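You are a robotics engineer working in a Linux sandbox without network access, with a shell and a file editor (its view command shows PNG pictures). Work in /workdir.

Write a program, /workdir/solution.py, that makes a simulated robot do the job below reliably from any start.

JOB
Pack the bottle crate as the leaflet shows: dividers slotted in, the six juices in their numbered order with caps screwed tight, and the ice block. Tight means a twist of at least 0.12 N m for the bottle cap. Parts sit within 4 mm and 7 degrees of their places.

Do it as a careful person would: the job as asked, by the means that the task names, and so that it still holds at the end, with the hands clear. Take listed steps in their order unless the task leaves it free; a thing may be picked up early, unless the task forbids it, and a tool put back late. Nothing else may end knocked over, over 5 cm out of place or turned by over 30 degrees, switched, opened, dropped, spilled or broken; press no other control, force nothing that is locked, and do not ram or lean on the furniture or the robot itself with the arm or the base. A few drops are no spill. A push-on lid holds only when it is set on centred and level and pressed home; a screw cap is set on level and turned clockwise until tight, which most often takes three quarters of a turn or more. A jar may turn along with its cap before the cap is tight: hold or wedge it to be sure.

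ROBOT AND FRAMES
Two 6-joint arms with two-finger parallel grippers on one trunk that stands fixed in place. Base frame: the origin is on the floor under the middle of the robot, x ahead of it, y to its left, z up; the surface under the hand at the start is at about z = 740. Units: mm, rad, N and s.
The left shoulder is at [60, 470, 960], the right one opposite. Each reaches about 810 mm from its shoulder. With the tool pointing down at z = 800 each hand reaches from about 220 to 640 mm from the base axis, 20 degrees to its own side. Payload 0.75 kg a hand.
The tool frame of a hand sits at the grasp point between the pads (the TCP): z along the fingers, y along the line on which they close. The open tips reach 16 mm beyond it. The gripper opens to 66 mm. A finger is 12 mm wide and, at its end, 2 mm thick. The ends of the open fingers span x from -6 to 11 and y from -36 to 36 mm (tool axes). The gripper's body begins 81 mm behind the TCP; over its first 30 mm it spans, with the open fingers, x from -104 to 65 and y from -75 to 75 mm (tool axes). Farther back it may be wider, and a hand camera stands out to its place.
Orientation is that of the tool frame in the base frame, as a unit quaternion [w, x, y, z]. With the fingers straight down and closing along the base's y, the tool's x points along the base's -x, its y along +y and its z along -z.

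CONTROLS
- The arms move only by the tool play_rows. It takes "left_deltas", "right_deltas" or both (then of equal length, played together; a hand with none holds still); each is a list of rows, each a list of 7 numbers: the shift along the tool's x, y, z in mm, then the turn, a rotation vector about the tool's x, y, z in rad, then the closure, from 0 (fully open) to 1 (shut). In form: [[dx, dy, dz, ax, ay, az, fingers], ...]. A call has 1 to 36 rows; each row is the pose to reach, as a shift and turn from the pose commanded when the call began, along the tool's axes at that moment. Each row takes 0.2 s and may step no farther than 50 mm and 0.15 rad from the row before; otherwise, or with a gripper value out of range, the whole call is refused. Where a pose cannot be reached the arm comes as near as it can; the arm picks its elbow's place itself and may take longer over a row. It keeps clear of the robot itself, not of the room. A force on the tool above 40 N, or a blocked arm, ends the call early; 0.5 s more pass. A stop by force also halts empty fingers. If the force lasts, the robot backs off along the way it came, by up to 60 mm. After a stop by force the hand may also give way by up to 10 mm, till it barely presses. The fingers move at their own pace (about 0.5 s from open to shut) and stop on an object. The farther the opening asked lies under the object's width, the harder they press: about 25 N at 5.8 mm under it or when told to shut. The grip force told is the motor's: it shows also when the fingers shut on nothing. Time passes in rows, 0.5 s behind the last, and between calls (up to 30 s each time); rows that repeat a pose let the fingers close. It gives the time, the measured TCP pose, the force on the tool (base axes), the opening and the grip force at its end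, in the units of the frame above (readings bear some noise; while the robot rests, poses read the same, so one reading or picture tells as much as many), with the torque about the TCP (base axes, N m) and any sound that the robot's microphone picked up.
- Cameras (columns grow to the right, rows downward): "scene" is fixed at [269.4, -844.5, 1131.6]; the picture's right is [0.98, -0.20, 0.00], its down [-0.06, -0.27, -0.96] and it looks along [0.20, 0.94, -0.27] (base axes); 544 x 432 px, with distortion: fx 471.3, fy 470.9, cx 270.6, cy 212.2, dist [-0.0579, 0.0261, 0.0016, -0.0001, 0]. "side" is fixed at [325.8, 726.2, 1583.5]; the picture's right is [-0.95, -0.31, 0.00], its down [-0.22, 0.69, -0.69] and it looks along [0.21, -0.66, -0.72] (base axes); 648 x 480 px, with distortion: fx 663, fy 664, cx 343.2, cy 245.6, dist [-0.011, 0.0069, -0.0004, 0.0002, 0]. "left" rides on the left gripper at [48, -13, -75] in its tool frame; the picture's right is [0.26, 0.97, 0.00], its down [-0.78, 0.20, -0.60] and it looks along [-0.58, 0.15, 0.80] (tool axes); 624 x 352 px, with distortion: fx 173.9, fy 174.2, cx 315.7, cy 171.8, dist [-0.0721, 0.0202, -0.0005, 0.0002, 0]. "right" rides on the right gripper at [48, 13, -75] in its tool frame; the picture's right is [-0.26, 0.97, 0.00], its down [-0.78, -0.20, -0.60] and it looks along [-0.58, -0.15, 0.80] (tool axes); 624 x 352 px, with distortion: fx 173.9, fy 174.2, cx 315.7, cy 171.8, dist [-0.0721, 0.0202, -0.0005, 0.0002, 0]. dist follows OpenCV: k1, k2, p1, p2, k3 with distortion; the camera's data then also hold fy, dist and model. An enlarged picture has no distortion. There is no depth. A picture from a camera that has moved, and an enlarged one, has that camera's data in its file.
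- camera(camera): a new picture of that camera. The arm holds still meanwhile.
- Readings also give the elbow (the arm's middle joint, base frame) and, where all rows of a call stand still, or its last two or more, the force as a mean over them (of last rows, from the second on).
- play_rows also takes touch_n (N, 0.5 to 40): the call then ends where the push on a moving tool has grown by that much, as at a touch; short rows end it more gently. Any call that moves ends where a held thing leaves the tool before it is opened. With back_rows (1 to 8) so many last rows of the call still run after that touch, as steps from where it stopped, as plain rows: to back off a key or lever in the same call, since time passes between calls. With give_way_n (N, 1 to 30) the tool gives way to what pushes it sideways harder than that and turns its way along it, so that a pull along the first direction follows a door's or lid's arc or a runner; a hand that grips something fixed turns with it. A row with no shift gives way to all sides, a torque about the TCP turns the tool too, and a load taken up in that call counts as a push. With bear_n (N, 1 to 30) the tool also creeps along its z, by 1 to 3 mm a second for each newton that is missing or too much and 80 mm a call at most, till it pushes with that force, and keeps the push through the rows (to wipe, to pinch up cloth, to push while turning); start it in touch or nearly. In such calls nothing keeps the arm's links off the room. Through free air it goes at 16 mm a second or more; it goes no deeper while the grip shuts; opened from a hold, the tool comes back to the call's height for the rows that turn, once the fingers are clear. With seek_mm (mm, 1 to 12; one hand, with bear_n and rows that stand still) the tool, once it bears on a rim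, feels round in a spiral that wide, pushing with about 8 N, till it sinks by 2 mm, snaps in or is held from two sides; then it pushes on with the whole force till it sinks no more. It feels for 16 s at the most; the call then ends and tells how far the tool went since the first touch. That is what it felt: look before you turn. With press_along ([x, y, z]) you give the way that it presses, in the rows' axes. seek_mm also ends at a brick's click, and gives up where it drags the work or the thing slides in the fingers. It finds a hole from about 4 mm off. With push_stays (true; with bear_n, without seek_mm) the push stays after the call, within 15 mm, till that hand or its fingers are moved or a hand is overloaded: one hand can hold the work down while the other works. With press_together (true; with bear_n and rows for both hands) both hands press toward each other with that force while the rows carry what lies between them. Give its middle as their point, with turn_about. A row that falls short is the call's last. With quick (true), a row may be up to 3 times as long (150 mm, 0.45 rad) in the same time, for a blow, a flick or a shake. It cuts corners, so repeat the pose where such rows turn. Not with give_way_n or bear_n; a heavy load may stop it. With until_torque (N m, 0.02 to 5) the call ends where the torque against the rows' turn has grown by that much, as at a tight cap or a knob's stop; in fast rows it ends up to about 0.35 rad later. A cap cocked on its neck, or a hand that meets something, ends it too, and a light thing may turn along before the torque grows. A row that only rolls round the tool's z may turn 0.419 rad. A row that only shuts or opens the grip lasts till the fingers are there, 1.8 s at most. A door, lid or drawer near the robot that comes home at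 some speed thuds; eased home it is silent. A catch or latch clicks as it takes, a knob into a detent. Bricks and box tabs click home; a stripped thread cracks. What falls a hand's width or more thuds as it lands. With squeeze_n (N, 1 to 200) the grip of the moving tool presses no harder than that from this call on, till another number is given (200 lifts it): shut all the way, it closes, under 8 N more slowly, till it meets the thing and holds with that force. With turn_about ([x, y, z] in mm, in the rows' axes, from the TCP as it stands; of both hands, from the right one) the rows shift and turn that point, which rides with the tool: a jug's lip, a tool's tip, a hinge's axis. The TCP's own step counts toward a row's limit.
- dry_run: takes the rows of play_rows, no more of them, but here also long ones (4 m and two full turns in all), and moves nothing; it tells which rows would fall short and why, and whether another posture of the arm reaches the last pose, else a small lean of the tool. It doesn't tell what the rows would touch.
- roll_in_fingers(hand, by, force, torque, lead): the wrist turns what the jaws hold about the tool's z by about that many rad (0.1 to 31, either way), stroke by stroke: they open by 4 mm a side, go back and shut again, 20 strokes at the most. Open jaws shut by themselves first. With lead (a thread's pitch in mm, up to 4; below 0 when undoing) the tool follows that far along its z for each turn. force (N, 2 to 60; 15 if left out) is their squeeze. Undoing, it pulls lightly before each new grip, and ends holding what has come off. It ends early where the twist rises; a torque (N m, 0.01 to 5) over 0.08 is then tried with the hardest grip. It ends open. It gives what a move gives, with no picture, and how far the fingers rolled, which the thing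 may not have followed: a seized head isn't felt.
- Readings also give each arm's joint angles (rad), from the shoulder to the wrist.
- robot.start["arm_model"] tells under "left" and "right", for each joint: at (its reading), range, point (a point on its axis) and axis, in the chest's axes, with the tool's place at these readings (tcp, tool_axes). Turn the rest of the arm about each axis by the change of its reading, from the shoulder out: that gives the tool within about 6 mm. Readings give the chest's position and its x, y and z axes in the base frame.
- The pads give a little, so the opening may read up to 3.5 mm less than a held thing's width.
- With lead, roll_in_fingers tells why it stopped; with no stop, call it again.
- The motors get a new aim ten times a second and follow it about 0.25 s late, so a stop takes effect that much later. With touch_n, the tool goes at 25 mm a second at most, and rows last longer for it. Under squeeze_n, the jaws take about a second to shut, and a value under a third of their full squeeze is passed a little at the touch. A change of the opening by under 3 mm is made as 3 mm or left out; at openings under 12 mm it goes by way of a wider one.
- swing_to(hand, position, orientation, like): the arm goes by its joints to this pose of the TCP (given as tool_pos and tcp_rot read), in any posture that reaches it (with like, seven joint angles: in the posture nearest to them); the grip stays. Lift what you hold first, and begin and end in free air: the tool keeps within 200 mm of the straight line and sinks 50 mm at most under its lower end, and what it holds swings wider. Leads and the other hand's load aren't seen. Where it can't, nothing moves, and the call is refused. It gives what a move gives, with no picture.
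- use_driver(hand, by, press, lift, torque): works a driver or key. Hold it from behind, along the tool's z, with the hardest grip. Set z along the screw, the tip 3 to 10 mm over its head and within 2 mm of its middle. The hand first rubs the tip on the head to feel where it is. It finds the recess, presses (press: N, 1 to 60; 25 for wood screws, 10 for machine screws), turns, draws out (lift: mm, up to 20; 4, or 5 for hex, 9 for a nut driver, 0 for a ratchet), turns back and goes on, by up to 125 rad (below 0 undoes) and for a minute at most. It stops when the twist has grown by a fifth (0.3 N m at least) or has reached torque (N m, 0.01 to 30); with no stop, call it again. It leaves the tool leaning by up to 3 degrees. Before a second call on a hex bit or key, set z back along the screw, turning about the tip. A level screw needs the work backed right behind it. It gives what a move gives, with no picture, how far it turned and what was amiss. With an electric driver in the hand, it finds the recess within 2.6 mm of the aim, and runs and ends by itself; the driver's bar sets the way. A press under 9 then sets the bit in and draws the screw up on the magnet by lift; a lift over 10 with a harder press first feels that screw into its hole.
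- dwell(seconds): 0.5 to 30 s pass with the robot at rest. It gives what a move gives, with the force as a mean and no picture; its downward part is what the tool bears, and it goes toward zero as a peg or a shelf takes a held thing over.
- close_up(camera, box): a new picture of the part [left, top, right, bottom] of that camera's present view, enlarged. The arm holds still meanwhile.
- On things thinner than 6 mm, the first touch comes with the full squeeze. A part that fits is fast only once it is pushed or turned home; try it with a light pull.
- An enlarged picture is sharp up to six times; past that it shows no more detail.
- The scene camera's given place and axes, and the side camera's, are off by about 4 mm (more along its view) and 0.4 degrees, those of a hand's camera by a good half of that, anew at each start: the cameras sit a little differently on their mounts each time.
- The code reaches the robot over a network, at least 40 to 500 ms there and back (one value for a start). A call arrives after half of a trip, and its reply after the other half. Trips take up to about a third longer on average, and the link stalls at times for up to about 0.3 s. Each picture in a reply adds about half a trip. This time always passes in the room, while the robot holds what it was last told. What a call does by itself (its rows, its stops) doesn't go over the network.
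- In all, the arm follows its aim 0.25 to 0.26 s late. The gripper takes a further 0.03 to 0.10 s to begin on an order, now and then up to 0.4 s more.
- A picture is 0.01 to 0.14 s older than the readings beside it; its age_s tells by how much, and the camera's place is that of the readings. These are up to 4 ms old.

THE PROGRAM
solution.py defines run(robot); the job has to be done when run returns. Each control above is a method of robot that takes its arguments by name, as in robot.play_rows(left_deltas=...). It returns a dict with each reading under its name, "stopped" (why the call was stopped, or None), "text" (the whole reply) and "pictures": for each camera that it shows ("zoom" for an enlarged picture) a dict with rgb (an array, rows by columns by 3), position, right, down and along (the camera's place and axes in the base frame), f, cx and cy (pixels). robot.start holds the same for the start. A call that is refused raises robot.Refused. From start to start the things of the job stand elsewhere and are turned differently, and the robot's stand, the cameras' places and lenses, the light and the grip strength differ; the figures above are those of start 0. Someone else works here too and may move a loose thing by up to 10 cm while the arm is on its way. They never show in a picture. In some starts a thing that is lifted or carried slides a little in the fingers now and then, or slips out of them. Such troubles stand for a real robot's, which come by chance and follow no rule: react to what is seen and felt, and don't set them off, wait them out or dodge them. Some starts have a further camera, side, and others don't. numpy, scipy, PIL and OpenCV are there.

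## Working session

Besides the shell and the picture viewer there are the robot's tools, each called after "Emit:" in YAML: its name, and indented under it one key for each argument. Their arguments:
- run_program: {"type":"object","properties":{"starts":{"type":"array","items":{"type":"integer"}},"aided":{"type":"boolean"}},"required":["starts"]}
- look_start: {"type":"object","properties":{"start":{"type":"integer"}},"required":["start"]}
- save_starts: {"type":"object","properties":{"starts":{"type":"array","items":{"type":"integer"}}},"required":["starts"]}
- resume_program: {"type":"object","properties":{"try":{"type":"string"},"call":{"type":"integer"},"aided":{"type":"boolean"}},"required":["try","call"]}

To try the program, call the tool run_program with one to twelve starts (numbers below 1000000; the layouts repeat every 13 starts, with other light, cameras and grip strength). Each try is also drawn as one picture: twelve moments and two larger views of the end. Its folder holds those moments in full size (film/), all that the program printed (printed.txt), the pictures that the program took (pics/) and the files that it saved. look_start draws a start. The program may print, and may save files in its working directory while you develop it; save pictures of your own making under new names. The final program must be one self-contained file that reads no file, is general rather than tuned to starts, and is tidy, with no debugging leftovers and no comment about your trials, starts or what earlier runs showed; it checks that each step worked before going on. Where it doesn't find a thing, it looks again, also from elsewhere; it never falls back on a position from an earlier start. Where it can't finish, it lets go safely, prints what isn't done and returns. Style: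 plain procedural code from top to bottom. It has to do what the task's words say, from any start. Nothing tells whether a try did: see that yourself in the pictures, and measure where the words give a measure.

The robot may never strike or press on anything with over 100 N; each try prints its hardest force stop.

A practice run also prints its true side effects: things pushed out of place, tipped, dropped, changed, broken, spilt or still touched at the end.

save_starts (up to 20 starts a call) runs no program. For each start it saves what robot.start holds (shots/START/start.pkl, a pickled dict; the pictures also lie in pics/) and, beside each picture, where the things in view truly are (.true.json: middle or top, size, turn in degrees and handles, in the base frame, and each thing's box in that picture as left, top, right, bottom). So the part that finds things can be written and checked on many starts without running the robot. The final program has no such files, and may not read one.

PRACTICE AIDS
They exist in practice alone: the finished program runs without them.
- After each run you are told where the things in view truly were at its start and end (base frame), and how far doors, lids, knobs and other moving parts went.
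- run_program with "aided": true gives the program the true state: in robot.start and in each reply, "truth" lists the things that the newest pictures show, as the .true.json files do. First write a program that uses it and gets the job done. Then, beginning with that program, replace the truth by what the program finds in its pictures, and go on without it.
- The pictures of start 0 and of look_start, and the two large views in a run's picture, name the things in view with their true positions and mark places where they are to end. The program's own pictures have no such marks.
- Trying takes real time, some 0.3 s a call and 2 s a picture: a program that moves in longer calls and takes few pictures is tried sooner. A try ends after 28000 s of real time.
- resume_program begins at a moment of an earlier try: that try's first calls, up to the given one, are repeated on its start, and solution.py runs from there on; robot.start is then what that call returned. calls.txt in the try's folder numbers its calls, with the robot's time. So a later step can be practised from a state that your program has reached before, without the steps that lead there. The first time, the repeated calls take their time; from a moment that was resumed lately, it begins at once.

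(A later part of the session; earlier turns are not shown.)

```bash
cd /workdir && cat src/p5_plan.py src/p6_calibrate.py src/p7_find.py
```

```text
# ---------------------------------------------------------------- keeping clear
# Hands and carried things are sets of balls (x, y, z, radius); what they must not touch
# is a set of blocks whose upright edges are rounded.

PLATFORM = (185.0, 838.0)
LEAFLET_FOOT, LEAFLET_SLOPE = 700.0, 0.7
ROUNDED = {kind: (blocks, np.zeros(len(blocks))) for kind, blocks in SOLIDS.items()}
ROUNDED["bottle"] = np.array([centred(14, 14, 0, 94), centred(5, 5, 94, 103), centred(0, 0, 103, 128)]), np.array([10, 15, 14])
ROUNDED["cap"] = np.array([centred(0, 0, 0, 16)]), np.array([CAP_RADIUS])
ROUNDED["ice"] = np.array([centred(46, 7, 0, 88)]), np.array([4])
BODY_BALLS = np.array([(x, y, -88, 17) for x in (-10, 10) for y in range(-60, 61, 20)]
                      + [(x, y, -116, 25) for x in (-40, -65, -90) for y in (-4, 4)]
                      + [(x, y, -83, 17) for x in (30, 52) for y in (-13, 13)]
                      + [(0, 0, z, 36) for z in (-120, -150, -175, -200)], float)


def finger_balls(opening):
    balls = []
    for h in (0, 4, 8, 13, 18, 24, 31, 38, 46, 55, 65, 78):
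        inner, outer, n = 0.08 * h, min(2 + 0.467 * h, 28), 3 + int(h > 12) * 2
        for y, half in ((inner, min(5.4 + 0.32 * h, 28)), (outer, min(5.4 + 0.19 * h, 20))):
            balls += [(FINGER_X + x, s * (opening / 2 + y), TIP - h, 0) for x in np.linspace(-half, half, n) for s in (-1, 1)]
    return np.array(balls)


def thing_balls(kind):
    if kind in ("bottle", "cap"):
        half, radius, levels = (24, BODY_CORNER, (0, 23, 46, 69, 92)) if kind == "bottle" else (CAP_RADIUS, CAP_RADIUS, (0, 16))
        points = np.vstack([outline(half, radius, z, 7.0) for z in levels])
    else:
        points = np.vstack(box_edges(SOLIDS[kind][:, 0].min(0), SOLIDS[kind][:, 1].max(0), 8.0, -4.0 * (kind == "crate")))
    return np.c_[points[:, :3], np.zeros(len(points))]


THING_BALLS = {kind: thing_balls(kind) for kind in SOLIDS}


def moved_balls(T, balls):
    return np.c_[apply(T, balls[:, :3]), balls[:, 3]]


def arm_balls(hand, q, fingers=None):
    """Balls for the forearm and the hand's body, followed by those given in the tool's frame."""
    T, elbow, wrist = chain(hand, q)
    forearm = np.c_[wrist + np.linspace(0.12, 1, 8)[:, None] * (elbow - wrist), np.full(8, 38)]
    return np.vstack([forearm, moved_balls(T, BODY_BALLS if fingers is None else np.vstack([BODY_BALLS, fingers]))])


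def gap_to_things(balls, things, far=40.0):
    """The least distance between the balls and the things, at most far."""
    for thing in things:
        blocks, radius = ROUNDED[thing["kind"]]
        P = apply(inv(thing["T"]), balls[:, :3])
        outside = np.maximum(blocks[:, 0].min(0) - P, P - blocks[:, 1].max(0)).max(1)
        near = outside - balls[:, 3] - radius.max() < far
        if near.any():
            d = np.maximum(np.maximum(blocks[:, 0] - P[near, None], P[near, None] - blocks[:, 1]), 0)
            d = np.hypot(np.maximum(np.hypot(d[..., 0], d[..., 1]) - radius, 0), d[..., 2])
            far = min(far, float((d.min(1) - balls[near, 3]).min()))
    return far


def gap_to_room(balls):
    """The least distance to the robot's platform and, for all but the fingers, to the table and the leaflet."""
    x, _, z, r = balls.T
    platform = np.hypot(np.maximum(x - PLATFORM[0], 0), np.maximum(z - PLATFORM[1], 0))
    leaflet = (LEAFLET_FOOT + LEAFLET_SLOPE * (z - TABLE) - x) / math.hypot(1, LEAFLET_SLOPE)
    return float((np.where(r > 0, np.minimum(platform, np.minimum(z - TABLE, leaflet)), platform) - r).min())


def gap_to_clutter(balls):
    """The least level distance between low balls and what stands on the table without being part of the job."""
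    low = balls[balls[:, 2] - balls[:, 3] < TABLE + 75]
    if not len(low) or not len(link["clutter"]):
        return 60.0
    return min(60.0, float((link["clutter_tree"].query(low[:, :2], distance_upper_bound=100)[0] - low[:, 3]).min()))


def gap_between_arms(balls, other_balls):
    return float((cdist(balls[:, :3], other_balls[:, :3]) - balls[:, 3:] - other_balls[:, 3]).min())


def coarse_arm(hand, q):
    fingers = np.array([(FINGER_X, y, z, r) for z, r in ((0, 18), (-28, 24), (-55, 30)) for y in (-36, 0, 36)], float)
    return arm_balls(hand, q, fingers)


def others_than(*names):
    return [thing for name, thing in world.items() if name not in names and all(arm["held"] != name for arm in arms.values())]


def clearance(hand, q, fingers, things):
    balls = arm_balls(hand, q, fingers)
    return min(gap_to_things(balls, things), gap_to_room(balls))


# ---------------------------------------------------------------- finding a way

def wrist_of(T):
    return T[:3, 3] - WRIST * T[:3, 2]


def swung(A, B, f, turn):
    """A pose between A and B: the wrist goes straight while the tool turns by so much about the vertical."""
    R = rot_z(f * turn) @ A[:3, :3] @ rot(f * rotvec(A[:3, :3].T @ rot_z(-turn) @ B[:3, :3]))
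    return pose(R, (1 - f) * wrist_of(A) + f * wrist_of(B) + WRIST * R[:, 2])


def within_reach(hand, T):
    """T drawn level toward the shoulder as far as the arm needs."""
    d = wrist_of(T) - SHOULDER[hand]
    out = math.sqrt(max((REACH - 4) ** 2 - d[2] ** 2, 0))
    return shift(*d[:2] * min(0.0, out / math.hypot(d[0], d[1]) - 1), 0) @ T


def joint_path(hand, q, legs, step=30.0):
    """Joint angles along legs (from, to, turn), close enough for rows; None if the arm can't follow them."""
    path = []
    for A, B, turn in legs:
        size = max(norm(B[:3, 3] - A[:3, 3]) / step, (abs(turn) + angle_between(pose(rot_z(turn)) @ A, B)) / 0.1)
        n = int(size + 0.95)
        for i in range(n):
            q, last = inverse(hand, swung(A, B, (i + 1) / n, turn)), q
            if q is None or np.abs(q - last).max() > 0.5:
                return None
            path.append(q)
    return path


def ways(hand, start, goal):
    """Ways from start to goal, the short and low ones first."""
    turn = yaw_of(goal @ inv(start))
    inward = np.array([300.0, 230.0 * SIDE[hand], 0])
    for detour in (None, 0.5, 1.0):
        for level in (0, 870, 910, 950, 990, 1030, 1080):
            A, B = (within_reach(hand, shift(0, 0, level - T[2, 3]) @ T) if T[2, 3] < level else T for T in (start, goal))
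            for way_round in (turn, turn - math.copysign(2 * PI, turn)):
                middle = [(A, B, way_round)]
                if detour:
                    M = swung(A, B, 0.5, way_round)
                    M = shift(*detour * (inward - M[:3, 3] * (1, 1, 0))) @ M
                    middle = [(A, M, way_round / 2), (M, B, way_round / 2)]
                yield [(start, A, 0.0)] + middle + [(B, goal, 0.0)]


def find_way(hand, q, goal, fingers, things):
    """Joint angles of a way on which the hand keeps its distance from the things, or None."""
    q_goal = inverse(hand, goal)
    if q_goal is None:
        return None
    ends = [(forward(hand, end)[:3, 3], clearance(hand, end, fingers, things) - 1.5) for end in (q, q_goal)]
    for legs in ways(hand, within_reach(hand, forward(hand, q)), goal):
        path = joint_path(hand, q, legs)
        if path is None:
            continue
        for step in [f * a + (1 - f) * b for a, b in zip([q] + path, path) for f in (0.5, 0)]:
            balls, place = arm_balls(hand, step, fingers), forward(hand, step)[:3, 3]
            needed = min(20.0, *(max(gap, 0.5) + 0.1 * max(norm(place - end) - 60, 0) for end, gap in ends))
            if min(gap_to_things(balls, things), gap_to_room(balls), gap_to_clutter(balls) + 60 * (needed < 20)) < needed:
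                break
        else:
            return path
    return None


def loaded_fingers(opening, kind=None, grip=None):
    fingers = finger_balls(opening)
    return fingers if kind is None else np.vstack([fingers, moved_balls(inv(grip), THING_BALLS[kind])])


def resting_pose(hand):
    return tool_at((290, 400 * SIDE[hand], 1040), -0.25 * SIDE[hand])


def make_room(hand, path):
    """Send the other arm to rest if it is near these joint angles."""
    other = coarse_arm(OTHER[hand], joints(OTHER[hand]))
    if any(gap_between_arms(coarse_arm(hand, q), other) < 35 for q in path):
        if norm(tool(OTHER[hand])[:3, 3] - resting_pose(OTHER[hand])[:3, 3]) > 30:
            travel(OTHER[hand], resting_pose(OTHER[hand]), polite=False)


def travel(hand, goal, polite=True):
    """Go to the goal through free air."""
    fix_aim(hand)
    arm = arms[hand]
    fingers = loaded_fingers(width(hand), world[arm["held"]]["kind"], arm["grip"]) if arm["held"] else finger_balls(width(hand))
    path = find_way(hand, joints(hand), goal, fingers, others_than())
    if path is None:
        raise Trouble(f"the {hand} arm finds no free way")
    if polite:
        make_room(hand, path)
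    stopped = follow(hand, path) if path else None
    if stopped or norm(tool(hand)[:3, 3] - goal[:3, 3]) > 20:
        raise Trouble(f"the {hand} arm was held up on its way: {stopped}")


# ---------------------------------------------------------------- calibrating the arms

OFFSET_SLACK = np.array([0.02, 0.015, 0.015, 0.05, 0.03, 0.05])
MOUNT_SLACK = np.array([0.4, 0.4, 0.4, 0.005, 0.005, 0.005])


def new_thing(name, kind, T, slack=STANDING):
    return dict(name=name, kind=kind, T=T, slack=slack, score=0.0, count=0)


def measure_mount(hand):
    """Place the camera on its hand by the outline of the open fingers."""
    view = dict(zoom(hand, (215, 100, 415, 212)), T=MOUNT[hand], hands=[], slack=(3, 3, 3, 0.005, 0.005, 0.005))
    fingers = dict(new_thing("fingers", "fingers", np.eye(4), FIXED), edges=finger_edges())
    fit([view], [fingers], reaches=(40, 30, 20, 14, 10, 6, 4, 3))
    if fingers["score"] > 0.75:
        arms[hand].update(mount=view["T"], measured_mount=view["T"])
    return fingers["score"] > 0.75


def sight_crate(view, guesses):
    """The crate as one view of uncertain pose shows it, or None."""
    best = None
    for T in guesses:
        for reaches in ((14, 12, 10, 8, 6, 4, 3, 2.5, 2.5), (6, 5, 4, 3, 2.5, 2.5)):
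            trial, crate = dict(view, slack=UNCALIBRATED), new_thing("crate", "crate", T, FIXED)
            fit([trial], [crate], reaches=reaches)
            crate.update(hand=view["hand"], read=view["read"], seen=inv(trial["T"]) @ crate["T"], merit=crate["score"] * crate["count"] ** 0.2)
            if crate["score"] > 0.5 and crate["count"] > 200 and (best is None or crate["merit"] > best["merit"]):
                best = crate
    return best


def search_crate(view, guess, radius, yaws):
    found = sweep([view], new_thing("crate", "crate", guess), radius, yaws, step=5.0, blur=3)
    return sight_crate(view, [T @ upright(0, 0, 0, half_turn) for T in found for half_turn in (0, PI)])


def calibrate(sightings):
    """Set the joint offsets and mounts that make all sightings of the crate agree; gives the crate's pose."""
    first = camera_pose(sightings[0]["hand"], sightings[0]["read"] + arms[sightings[0]["hand"]]["offset"]) @ sightings[0]["seen"]

    def unpack(x):
        found = {hand: (x[k:k + 6] * OFFSET_SLACK, nudge(arms[hand].get("measured_mount", MOUNT[hand]), x[k + 6:k + 12] * MOUNT_SLACK, np.array([0, 0, TIP])))
                 for hand, k in zip(SIDE, (0, 12))}
        return found, upright(first[0, 3] + 40 * x[24], first[1, 3] + 40 * x[25], TABLE, yaw_of(first) + 0.3 * x[26])

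    def misfits(x):
        found, crate = unpack(x)
        out = []
        for s in sightings:
            offset, mount = found[s["hand"]]
            D = inv(crate) @ forward(s["hand"], s["read"] + offset) @ mount @ s["seen"]
            turn = rotvec(D)
            turn = rotvec(D @ upright(0, 0, 0, PI)) if abs(turn[2]) > PI / 2 else turn
            out.append(np.r_[apply(D, (0, 0, 50)) - (0, 0, 50), turn / 0.0045])
        return np.array(out)

    x, weight = np.zeros(27), np.ones((len(sightings), 1))
    for _ in range(10):
        r = misfits(x)
        J = np.array([(weight * (misfits(x + d) - r)).ravel() / 1e-3 for d in 1e-3 * np.eye(27)]).T
        x -= np.linalg.solve(J.T @ J + np.eye(27), J.T @ (weight * r).ravel() + x)
        r = np.linalg.norm(misfits(x), axis=1, keepdims=True)
        weight = 1 / np.sqrt(1 + (r / 4) ** 2)
    found, crate = unpack(x)
    for s, misfit in zip(sightings, r.ravel()):
        s["misfit"] = misfit
    for hand, (offset, mount) in found.items():
        arms[hand].update(offset=offset, mount=mount)
    turned = sum(np.sign(math.cos(yaw_of(inv(crate) @ camera_pose(s["hand"], s["read"]) @ s["seen"]))) for s in sightings)
    return crate @ upright(0, 0, 0, PI * (turned < 0))


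def refresh(view):
    view["T"] = view["believed"] = camera_pose(view["hand"], view["read"] + arms[view["hand"]]["offset"])


# ---------------------------------------------------------------- finding things
# Colours are hue (degrees), saturation and brightness, all relative to the grey of the table.

COLOURS = {"bottle 1": (72, 150, 0.22, 1, 0.4, 9), "bottle 2": (41, 62, 0.4, 1, 0.75, 9), "bottle 3": (14, 31, 0.5, 1, 0.85, 9),
           "bottle 4": (-22, 9, 0.35, 1, 0.4, 9), "bottle 5": (245, 300, 0.22, 1, 0.3, 9), "bottle 6": (30, 72, 0.055, 0.32, 0.7, 9),
           "ice": (198, 230, 0.36, 1, 0.6, 9), "cap": (-40, 320, 0, 0.42, 0, 0.6), "rack": (14, 36, 0.38, 0.9, 0.2, 0.72),
           "crate": (24, 43, 0.25, 0.85, 0.35, 9)}
BOTTLES = [f"bottle {n}" for n in CELLS]
CAPS = [f"cap {n}" for n in CELLS]


def ring(radius, heights, n=8):
    return np.array([(radius * math.cos(a), radius * math.sin(a), z) for z in heights for a in np.arange(n) * 2 * PI / n])


# Where a thing's colour is to be seen, where it is not, how far off its best vote may lie, and the turns to try.
PROBES = {"bottle": (np.vstack([ring(16, (12, 34), 6), ring(20, (94,))]), ring(46, (0,)), 12, np.arange(0, 90, 15)),
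          "cap": (np.vstack([ring(11, (6, 15), 6), ring(0, (15,), 1)]), ring(33, (0, 16)), 8, [0]),
          "ice": (np.vstack([ring(4, (12, 45, 78), 3), ring(28, (20, 70))]), ring(95, (0,)), 40, np.arange(0, 180, 7.5)),
          "rack": (np.vstack([ring(40, (25, 55)), ring(15, (40,), 4)]), ring(115, (0,), 12), 40, np.arange(0, 360, 7.5)),
          "crate": (np.vstack([ring(50, (10, 60)), ring(75, (35,))]), ring(160, (0,), 12), 70, np.arange(0, 180, 6))}
SURE = {"bottle": 0.33, "ice": 0.5, "rack": 0.5, "cap": 0.6}
RACK_PARTS = [("rack", np.eye(4))] + [(name.split()[0], shift(0, y, 6)) for name, y in RACK_SLOTS.items()]


def table_grid(middle=(510, 20), half=(310, 540), step=6):
    x, y = np.meshgrid(*(np.arange(m - h, m + h + 1, step, dtype=np.float32) for m, h in zip(middle, half)), indexing="ij")
    return np.c_[x.ravel(), y.ravel(), np.full(x.size, TABLE)]


def colours(view):
    """Hue, saturation and brightness of each pixel; brightness is -1 where a hand hides the view."""
    if "colours" not in view:
        h, w = view["rgb"].shape[:2]
        rays = np.dstack([*((g - c) / view["f"] for g, c in zip(np.meshgrid(np.arange(2, w, 5), np.arange(2, h, 5)), view["c"])),
                          np.ones((len(range(2, h, 5)), len(range(2, w, 5))))])
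        covered = np.any([hidden(400 * rays.reshape(-1, 3), np.zeros(3), T, blocks, -1.0) for T, blocks in view["hands"]], axis=0)
        covered = cv2.resize(covered.reshape(rays.shape[:2]).astype(np.uint8), (w, h), interpolation=cv2.INTER_NEAREST) > 0
        soft = cv2.GaussianBlur(view["rgb"], (0, 0), 1.2).astype(np.float32) + 1
        u, Y = pixels(view, table_grid((440, 0), (220, 380), 8))
        x, y = u[in_frame(view, u, Y)].T.astype(int)
        table = soft[y, x][~covered[y, x]]
        if len(table) > 100:
            tint = table.min(1) / table.max(1)
            arms[view["hand"]]["grey"] = np.median(table[(tint >= np.quantile(tint, 0.4)) & (tint <= np.quantile(tint, 0.95))], 0)
        hsv = cv2.cvtColor(soft / arms[view["hand"]].get("grey", np.float32([140, 132, 120])), cv2.COLOR_RGB2HSV)
        hsv[..., 0] = (hsv[..., 0] + 40) % 360 - 40
        hsv[covered, 2] = -1
        view["colours"] = hsv
    return view["colours"]


def colour_votes(views, name, grid, points):
    """For each place of the grid, the share of the points round it that shows the thing's colour."""
    limits = np.array(COLOURS.get(name, COLOURS["cap"]), np.float32)
    hits, seen = np.zeros((2, len(grid)))
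    for view in views:
        hsv = colours(view)
        found = np.pad((1 + cv2.inRange(hsv, limits[::2], limits[1::2]) // 255) * (hsv[..., 2] >= 0), 1)[grid_pixels(view, grid, points)]
        hits += np.count_nonzero(found == 2, axis=1)
        seen += np.count_nonzero(found, axis=1)
    return hits / (seen + 0.4 * len(points))


def likely_places(views, name, grid, count, taken=()):
    """The places on the table that have most of the thing's colour, with their votes."""
    inside, outside, radius, _ = PROBES[name.split()[0]]
    votes = colour_votes(views, name, grid, inside)
    grid, votes = grid[votes > 0.12], votes[votes > 0.12]
    if not len(grid):
        return []
    votes -= 0.7 * colour_votes(views, name, grid, outside)
    for thing in taken:
        blocks = SOLIDS[thing["kind"]]
        votes[(np.abs(apply(inv(thing["T"]), grid)[:, :2]) < blocks[:, 1, :2].max(0) + 6).all(1)] = 0
    places = []
    while len(places) < count and votes.max() > 0.1:
        best = votes.argmax()
        places.append((grid[best], votes[best]))
        votes[np.linalg.norm(grid - grid[best], axis=1) < max(25, radius)] = 0
    return places


def views_of(views, T, most=4):
    """Copies of the nearest views that show this place."""
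    P = apply(T, ring(20, (0, 60)))
    shown = [(unhidden(view, P, []).mean() / norm(view["T"][:3, 3] - T[:3, 3]), i) for i, view in enumerate(views)]
    for view in views:
        gradients(view)
    return [dict(views[i]) for share, i in sorted(shown, reverse=True)[:most] if share > 0]


def candidates(views, name, grid, count):
    """Things fitted to the likeliest places, the best first."""
    kind, found, others = name.split()[0], [], others_than(name)
    _, _, radius, yaws = PROBES[kind]
    parts = RACK_PARTS if kind == "rack" else None
    for view in views:
        edge_maps(view, 2)
    for place, vote in likely_places(views, name, grid, count, others):
        near = views_of(views, shift(*place))
        for T in sweep(near, new_thing(name, kind, shift(*place)), radius, np.radians(yaws), others, 3.0, keep=2, parts=parts):
            thing = new_thing(name, kind, T)
            if parts:
                thing["edges"] = np.vstack([(SHARP_EDGES[k].reshape(-1, 2, 3) + [offset[:3, 3], (0, 0, 0)]).reshape(-1, 6) for k, offset in parts])
            fit([dict(view) for view in near], [thing], others + [dict(kind=k, T=T @ offset) for k, offset in (parts or [])[1:]], (6, 5, 4, 3, 2.5, 2.5))
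            thing.pop("edges", None)
            found.append(dict(thing, vote=vote, merit=thing["score"] ** 2 * min(1, thing["count"] / 100) ** 0.3 * vote ** 0.5))
        if kind != "cap" and max(thing["merit"] for thing in found) > SURE[kind]:
            break
    return sorted(found, key=lambda thing: -thing["merit"])
```

```bash
cd /workdir && cat src/p8_survey.py src/pa_look.py src/pb_grip.py
```

```text
# ---------------------------------------------------------------- the first look round

STATIONS = ((360, 90, -0.3, 0.0), (610, 90, -0.5, 0.45), (610, 330, -0.1, 0.3), (360, 330, 0.0, 0.0))


def survey_views(turn=0.0):
    """Pictures of the whole table, from four stations on each side."""
    views = []
    for hand, s in SIDE.items():
        for x, y, heading, lean in STATIONS:
            travel(hand, within_reach(hand, looking_at(hand, (x, y * s, TABLE), heading * s + turn, lean, 400)))
            if "measured_mount" not in arms[hand]:
                measure_mount(hand)
            views.append(zoom(hand, (123, 0, 507, 216)))
    return views


def level(T, z=TABLE):
    return upright(T[0, 3], T[1, 3], z, yaw_of(T))


def first_sight_of_crate(views):
    for place, _ in likely_places(views, "crate", table_grid(), 4):
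        for view in views_of(views, shift(*place), 3):
            sighting = search_crate(view, shift(*place), 70, np.radians(PROBES["crate"][3]))
            if sighting and sighting["score"] > 0.75:
                return sighting
    return None


def calibration_poses(hand, crate, count=5):
    """Poses high over the table that show the crate, with joint angles as unlike as can be."""
    middle = apply(crate, (0, 0, 45))
    outward = math.atan2(*(middle - SHOULDER[hand])[1::-1])
    poses = [looking_at(hand, middle, outward + turn, lean, distance, roll) for distance in (290, 350) for turn in (0, -0.5, 0.5)
             for lean in (0.0, 0.25, 0.5, 0.75) for roll in (0, -0.7, 0.7, -1.4, 1.4)]
    found = [(T, inverse(hand, T, REACH - 8)) for T in poses]
    found = [(T, q) for T, q in found if q is not None and q[4] > 0.45 and (coarse_arm(hand, q) @ (0, 0, 1, -1)).min() > TABLE + 165]
    chosen = found[:1]
    while len(chosen) < min(count, len(found)):
        chosen.append(max(found, key=lambda item: min(norm((item[1] - q) * (2, 1, 1, 1.5, 1, 0.6)) for _, q in chosen)))
    return [T for T, _ in sorted(chosen, key=lambda item: item[1][5])]


def calibrate_on_crate(first):
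    """Show the crate to each hand from several sides and work out where the arms truly are."""
    sightings, views = [first], []
    crate = calibrate(sightings)
    for hand in SIDE:
        for T in calibration_poses(hand, crate):
            travel(hand, T)
            known = sum(s["hand"] == hand for s in sightings)
            views.append(zoom_on(hand, corners(dict(kind="crate", T=crate)), 12 if known > 1 else 40))
            sighting = search_crate(views[-1], crate, 15 if known > 1 else 60, np.radians([-6, -3, 0, 3, 6]))
            if sighting:
                sightings.append(sighting)
                crate = calibrate(sightings)
        travel(hand, resting_pose(hand))
    for view in views:
        refresh(view)
    sightings = [s for s in (sight_crate(view, [crate, crate @ upright(0, 0, 0, PI)]) for view in views) if s]
    if any(sum(s["hand"] == hand for s in sightings) < 3 for hand in SIDE):
        raise Trouble("the crate was not seen well enough")
    world["crate"] = new_thing("crate", "crate", calibrate(sightings))
    trace("sightings", [(s["hand"][0], round(s["score"], 2), round(float(s["misfit"]), 1)) for s in sightings], [arms[h]["offset"] * 1000 for h in SIDE])  #DBG


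def find_dividers(views):
    for name, y in RACK_SLOTS.items():
        world[name] = new_thing(name, name.split()[0], world["rack"]["T"] @ shift(0, y, 6))
    fit(views_of(views, world["rack"]["T"]), [world[name] for name in RACK_SLOTS], others_than(), (4, 3, 2.5))
    for name, y in RACK_SLOTS.items():
        world[name].update(base="rack", seat=shift((inv(world["rack"]["T"]) @ world[name]["T"])[0, 3], y, 6))


def find_all(views):
    """Enter into the world whatever is missing from it and can be seen."""
    for name in BOTTLES[:5] + ["ice", "rack"] + BOTTLES[5:]:
        if name not in world:
            found = candidates(views, name, table_grid(), 6)
            if found and found[0]["merit"] > 0.55 * SURE[found[0]["kind"]]:
                world[name] = found[0]
                if name == "rack":
                    find_dividers(views)
    missing = [name for name in CAPS if name not in world]
    for cap in candidates(views, "cap", table_grid(), 12) if missing else []:
        if missing and cap["merit"] > 0.6 * SURE["cap"] and gap_to_things(moved_balls(cap["T"], np.array([[0, 0, 8.0, 0]])), others_than()) > 8:
            name = missing.pop(0)
            world[name] = dict(cap, name=name)
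    return [name for name in BOTTLES + CAPS + ["ice", "rack"] if name not in world]


def look_round():
    views = survey_views()
    first = first_sight_of_crate(views) or first_sight_of_crate(survey_views(0.5))
    if not first:
        raise Trouble("the crate was not found")
    calibrate_on_crate(first)
    for view in views:
        refresh(view)
    for turn in (0.5, -0.5, None):
        missing = find_all(views)
        if not missing or turn is None:
            break
        views = survey_views(turn)
    if missing:
        raise Trouble("not found: " + ", ".join(missing))
    link["views"] = views  #DBG
    world["rack"]["home"] = world["rack"]["T"]


# ---------------------------------------------------------------- looking closely
# A close look places things as the looking hand sees them, so that hand's own errors drop out.

NEARLY_STANDING = (6, 6, 3, 0.01, 0.01, 0.1)
GOOD = {"crate": 0.6, "rack": 0.45, "long": 0.5, "short": 0.5, "bottle": 0.5, "cap": 0.6, "ice": 0.6}


def put_down(name, T):
    """Note a thing's pose; what sits in it or on it goes along."""
    world[name]["T"] = T
    for other in world.values():
        if other.get("base") == name:
            put_down(other["name"], T @ other["seat"])


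def best_fit(views, thing, guesses, others, schedules=((12, 9, 6, 4, 3, 2.5), (5, 4, 3, 2.5))):
    """The best of the fits from several guesses; the views stay as they are."""
    best = None
    for T in guesses:
        for reaches in schedules:
            trial = dict(thing, T=T)
            fit([dict(view) for view in views], [trial], others, reaches)
            if best is None or trial["score"] > best["score"]:
                best = trial
            if best["score"] > 0.93:
                return best
    return best


def fixed_view(hand, points, margin):
    view = dict(zoom_on(hand, points, margin), slack=FIXED)
    gradients(view)
    return view


def held_things():
    for hand, arm in arms.items():
        if arm["held"]:
            world[arm["held"]]["T"] = tool(hand) @ inv(arm["grip"])
    return [world[arm["held"]] for arm in arms.values() if arm["held"]]


def in_the_way(name):
    return others_than(name) + held_things()


def refind(view, name, radius=10.0):
    """A standing thing near its last place, as this view shows it; None if it is not there."""
    thing, others = dict(world[name], slack=NEARLY_STANDING), in_the_way(name)
    thing["T"] = level(thing["T"], thing["T"][2, 3])
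    turns = [0] if thing["kind"] == "cap" else [-6, 0, 6] if thing["kind"] == "bottle" else [-3, 0, 3]
    guesses = sweep([view], thing, radius, np.radians(turns), others, 1.0, 3, 2)
    found = best_fit([view], thing, [thing["T"]] + guesses, others)
    trace("refind", name, found["T"], found["score"], found["count"], "moved", found["T"][:3, 3] - thing["T"][:3, 3], truth_error(found))  #DBG
    show("refind " + name, [view], [found], others)  #DBG
    return found if found["score"] > GOOD[thing["kind"]] else None


def look_at(hand, name):
    """Check from where the hand is that the thing still stands in its place."""
    found = refind(fixed_view(hand, corners(world[name]), 18), name)
    if found:
        put_down(name, found["T"])
    return found is not None


def view_poses(hand, point, distances, leans):
    """Free poses from which the hand's camera sees the point."""
    outward = math.atan2(*(point - SHOULDER[hand])[1::-1])
    things, fingers = in_the_way(None), finger_balls(OPENING)
    for distance in distances:
        for lean in leans:
            for turn in (0, -0.4, 0.4, -0.8, 0.8, -1.2, 1.2):
                T = looking_at(hand, point, outward + turn, lean, distance)
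                q = inverse(hand, T, REACH - 5)
                if q is not None and q[4] > 0.35 and clearance(hand, q, fingers, things) > 25 and arm_balls(hand, q, fingers)[:, 2].min() > TABLE + 110:
                    yield T, q


def sight_of(hand, q, points):
    """The share of the points that the hand's camera would see at these joint angles."""
    T = camera_pose(hand, q)
    view = dict(rgb=np.empty((216, 384, 0)), f=174.0, c=np.array([192.0, 172.0]), T=T,
                hands=[(inv(arms[hand]["mount"]), finger_blocks(OPENING)), hand_blocks(OTHER[hand], T)])
    return unhidden(view, points, in_the_way(None)).mean()


def watch(hand, points):
    """Bring this hand to where it sees the points from the side while the other hand works there."""
    busy = coarse_arm(OTHER[hand], joints(OTHER[hand]))
    busy = np.vstack([busy, busy - (0, 0, 70, 0), np.append(apply(tool(OTHER[hand]), (0, 0, -115)), 125)])

    def worth(q):
        return sight_of(hand, q, points) - 2 * (gap_between_arms(coarse_arm(hand, q), busy) < 25)

    if width(hand) < OPENING - 3:
        set_fingers(hand, OPENING)
    ranked = sorted(((worth(q), T) for T, q in view_poses(hand, points.mean(0), (290, 350), (1.05, 0.85))), key=lambda item: -item[0])
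    near = norm(camera_pose(hand, joints(hand))[:3, 3] - points.mean(0)) < 400 and tilt_of(tool(hand)) < PI - 0.7
    if near and worth(joints(hand)) > 0.75 * max([0.1] + [share for share, _ in ranked[:1]]):
        return True
    for share, T in ranked[:4]:
        path = share > 0 and find_way(hand, joints(hand), T, finger_balls(OPENING), in_the_way(None))
        if path and all(gap_between_arms(coarse_arm(hand, q), busy) > 10 for q in path[1:]):
            travel(hand, T, polite=False)
            return True
    return False


def measure_held(hand, base=None):
    """See how the thing sits in the fingers and, with the other hand's help, where its base is."""
    arm = arms[hand]
    held = dict(held_things()[0], slack=LOOSE)
    points = corners(held) if base is None else np.vstack([corners(held), corners(world[base])[1::2]])
    watched = base is not None and watch(OTHER[hand], apply(held["T"], THING_BALLS[held["kind"]][::3, :3]))
    views = [fixed_view(hand, points, 10)]
    hold = views[0]["T"] @ inv(arm["mount"])
    things, others = [], others_than(base)
    if base is not None:
        things = [refind(views[0], base) or dict(world[base], slack=NEARLY_STANDING)]
        put_down(base, things[0]["T"])
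    if watched:
        side = dict(zoom_on(OTHER[hand], np.vstack([points, corners(world[base])]), 10), slack=(5, 5, 5, 0.012, 0.012, 0.012))
        gradients(side)
        seen = best_fit([dict(side, slack=FIXED)], dict(things[0], slack=(5, 5, 5, 0.012, 0.012, 0.015)),
                        [things[0]["T"]] + sweep([side], things[0], 8, (0,), others + [held], 1.0, 3, 2), others + [held])
        if seen["score"] > 0.8 * GOOD[seen["kind"]]:
            views.append(dict(side, T=things[0]["T"] @ inv(seen["T"]) @ side["T"], slack=CALIBRATED))
    slips = [np.zeros(6)] + [np.array(step) for step in ((0, 0, 5, 0, 0, 0), (4, 0, 0, 0, 0, 0), (-4, 0, 0, 0, 0, 0), (0, 0, 0, 0, 0.08, 0), (0, 0, 0, 0, -0.08, 0))]
    held = best_fit(views, held, [hold @ nudge(inv(arm["grip"]), step, np.array([FINGER_X, 0, PAD])) for step in slips], others + things)
    fit(views, things + [held], others, (4, 3, 2.5, 2.5))
    trace("held", held["name"], held["score"], held["count"], held["spread"][:3], held["spread"][3:] / DEG, [t["score"] for t in things], len(views),  #DBG
          "in hand", (inv(hold) @ held["T"] @ arm["grip"])[:3, 3], rotvec(inv(hold) @ held["T"] @ arm["grip"]) / DEG, truth_error(held))  #DBG
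    show("held " + held["name"], views, things + [held], others)  #DBG
    keep("held", (views, things, held, others, hold))  #DBG
    if held["score"] < 0.8 * GOOD[held["kind"]]:
        return False
    arm["grip"] = inv(held["T"]) @ hold
    if things:
        put_down(base, things[0]["T"])
    return True


# ---------------------------------------------------------------- choosing grips
# A grip is the tool's pose in the thing's frame. The fingers come at it "askew" only where
# the arm can't do better; the thing then turns to fit as they shut.

THICKNESS = {"bottle": 27.0, "cap": 33.0, "ice": 22.0, "long": 4.0, "short": 4.0, "crate": 8.0, "rack": 17.0}
SPARE = {"bottle": 22.0, "cap": 16.0, "ice": 20.0, "long": 16.0, "short": 16.0, "crate": 18.0, "rack": 12.0}
BACK_OFF = 65.0
LEANS = np.radians([0, 12, 24, 35, 45, 54])


def pinch(point, heading, lean, aside=FINGER_X):
    return tool_at(point, heading, lean) @ shift(-aside, 0, -PAD)


def new_grip(kind, T, cost, askew=None):
    return dict(T=T, approach=T if askew is None else askew, cost=cost, opening=THICKNESS[kind] + SPARE[kind] if askew is None else OPENING)


def edge_grips(kind, frame, places, z):
    """Grips on the top edge of a plate that stands along the frame's x."""
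    return [new_grip(kind, frame @ pinch((x, 0, z - 2 * lean), heading, s * lean), lean + lean ** 2 + abs(x) / 150 + 0.3 * (s < 0))
            for x in places for heading in (0, PI) for lean in LEANS for s in ((1, -1) if lean else (1,))]


def round_grips(kind, z, rise, aside):
    return [new_grip(kind, pinch((0, 0, z + rise * lean), heading, lean, aside + (FINGER_X - aside) * (lean > 0)), lean + lean ** 2)
            for heading in np.radians(np.arange(0, 360, 15)) for lean in LEANS]


GRIPS = {"bottle": round_grips("bottle", 115.5, 1.0, FINGER_X), "cap": round_grips("cap", 10.0, 1.0, 1.2),
         "long": edge_grips("long", np.eye(4), (0, -50, 50), 48), "short": edge_grips("short", np.eye(4), (0, -28, 28), 48),
         "ice": edge_grips("ice", np.eye(4), (0, -20, 20), 79),
         "crate": [grip for frame, places in ((shift(0, -58, 0), (-72, -16, 40)), (shift(0, 58, 0), (-72, -16, 40)),
                                              (upright(-102, 0, 0, PI / 2), (-28, 28)), (upright(102, 0, 0, PI / 2), (-25, 0, 25)))
                   for grip in edge_grips("crate", frame, places, 52)],
         "rack": [grip for y in (-36, 36) for grip in edge_grips("rack", shift(0, y, 0), (0, -30, 30), 16)]}
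GRIPS["ice"] += [new_grip("ice", pinch((x, 0, 74), heading, lean), 1 + lean + 2 * abs(skew), pinch((x, 0, 74), heading + skew, lean))
                 for x in (0, -20, 20) for heading in (0, PI) for lean in LEANS[2:] for skew in np.radians([-40, -27, -14, 14, 27, 40])]


def lean_of(T):
    return PI - tilt_of(T)


def raised(T, height):
    return shift(0, 0, height) @ T


def backed(T, distance=BACK_OFF):
    return T @ shift(0, 0, -distance)


def strain(hand, poses):
    """How awkward these tool poses are for the arm; None if it can't take one of them."""
    worst = 0.0
    for T in poses:
        q = inverse(hand, T, REACH - 3)
        if q is None:
            return None
        worst = max(worst, max(0.75 - q[2], 0) + max(0.6 - q[4], 0) + 0.1 * abs(q[5]) + 0.5 * max(abs(q[5]) - 2.2, 0) + 0.1 * abs(q[3]))
    return worst


def room_at(hand, T, opening, things, back=BACK_OFF):
    """The least gap while the hand comes to T along its fingers, and the cost of that gap."""
    fingers = finger_balls(opening)
    balls = np.vstack([arm_balls(hand, inverse(hand, backed(T, d), np.inf), fingers) for d in (0, 8, 20, back)])
    gap = min(gap_to_things(balls, things, 12.0), gap_to_room(balls))
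    return gap, 0.06 * max(8 - gap, 0) + 0.03 * max(15 - gap_to_clutter(balls), 0)


def best_first(options, examine):
    """Options in the order of their cost, where examine adds a cost that is slow to tell, or None to drop one."""
    heap = [(option["cost"], i, False) for i, option in enumerate(options)]
    heapq.heapify(heap)
    while heap:
        cost, i, examined = heapq.heappop(heap)
        extra = None if examined else examine(options[i])
        if examined:
            yield dict(options[i], cost=cost)
        elif extra is not None:
            heapq.heappush(heap, (cost + extra, i, True))


def plan_move(name, goals, rise, max_lean=1.0, max_drop=0.0, hands=SIDE):
    """Hand, grip and goal for taking a thing to one of the goals from so high above it; None if there are none."""
    thing, others, options, rooms = world[name], others_than(name), [], {}
    kind = thing["kind"]
    for hand in hands:
        for i, grip in enumerate(GRIPS[kind]):
            T = thing["T"] @ grip["approach"]
            first = strain(hand, (T, backed(T), raised(T, 30))) if lean_of(grip["T"]) <= max_lean else None
            for goal in goals if first is not None else ():
                G = goal @ grip["T"]
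                second = strain(hand, (G, raised(G, rise), backed(G, 40)))
                if second is not None:
                    turn = abs(wrap(yaw_of(goal) - yaw_of(thing["T"])))
                    options.append(dict(name=name, hand=hand, grip=grip, key=(hand, i), goal=goal, cost=grip["cost"] + first + second + 0.05 * turn))

    def examine(option):
        hand, grip = option["hand"], option["grip"]
        if option["key"] not in rooms:
            rooms[option["key"]] = room_at(hand, thing["T"] @ grip["approach"], grip["opening"], others + [thing])
        gap, cost = rooms[option["key"]]
        for drop in np.arange(0, max_drop + 1, 3.0) if gap > 2.5 else ():
            gap, extra = room_at(hand, raised(option["goal"] @ grip["T"], drop), THICKNESS[kind] + 6, others, 40)
            if gap > 2.5:
                option["drop"] = drop
                return cost + extra + 0.02 * drop
        return None

    for option in itertools.islice(best_first(options, examine), 12):
        hand, grip = option["hand"], option["grip"]
        lifted = inverse(hand, raised(thing["T"] @ grip["approach"], 30))
        if find_way(hand, lifted, raised(option["goal"] @ grip["T"], rise), loaded_fingers(THICKNESS[kind], kind, grip["T"]), others):
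            trace("plan", name, hand, "lean", lean_of(grip["T"]) / DEG, "cost", option["cost"], "drop", option["drop"], option["goal"])  #DBG
            return option
    return None
```

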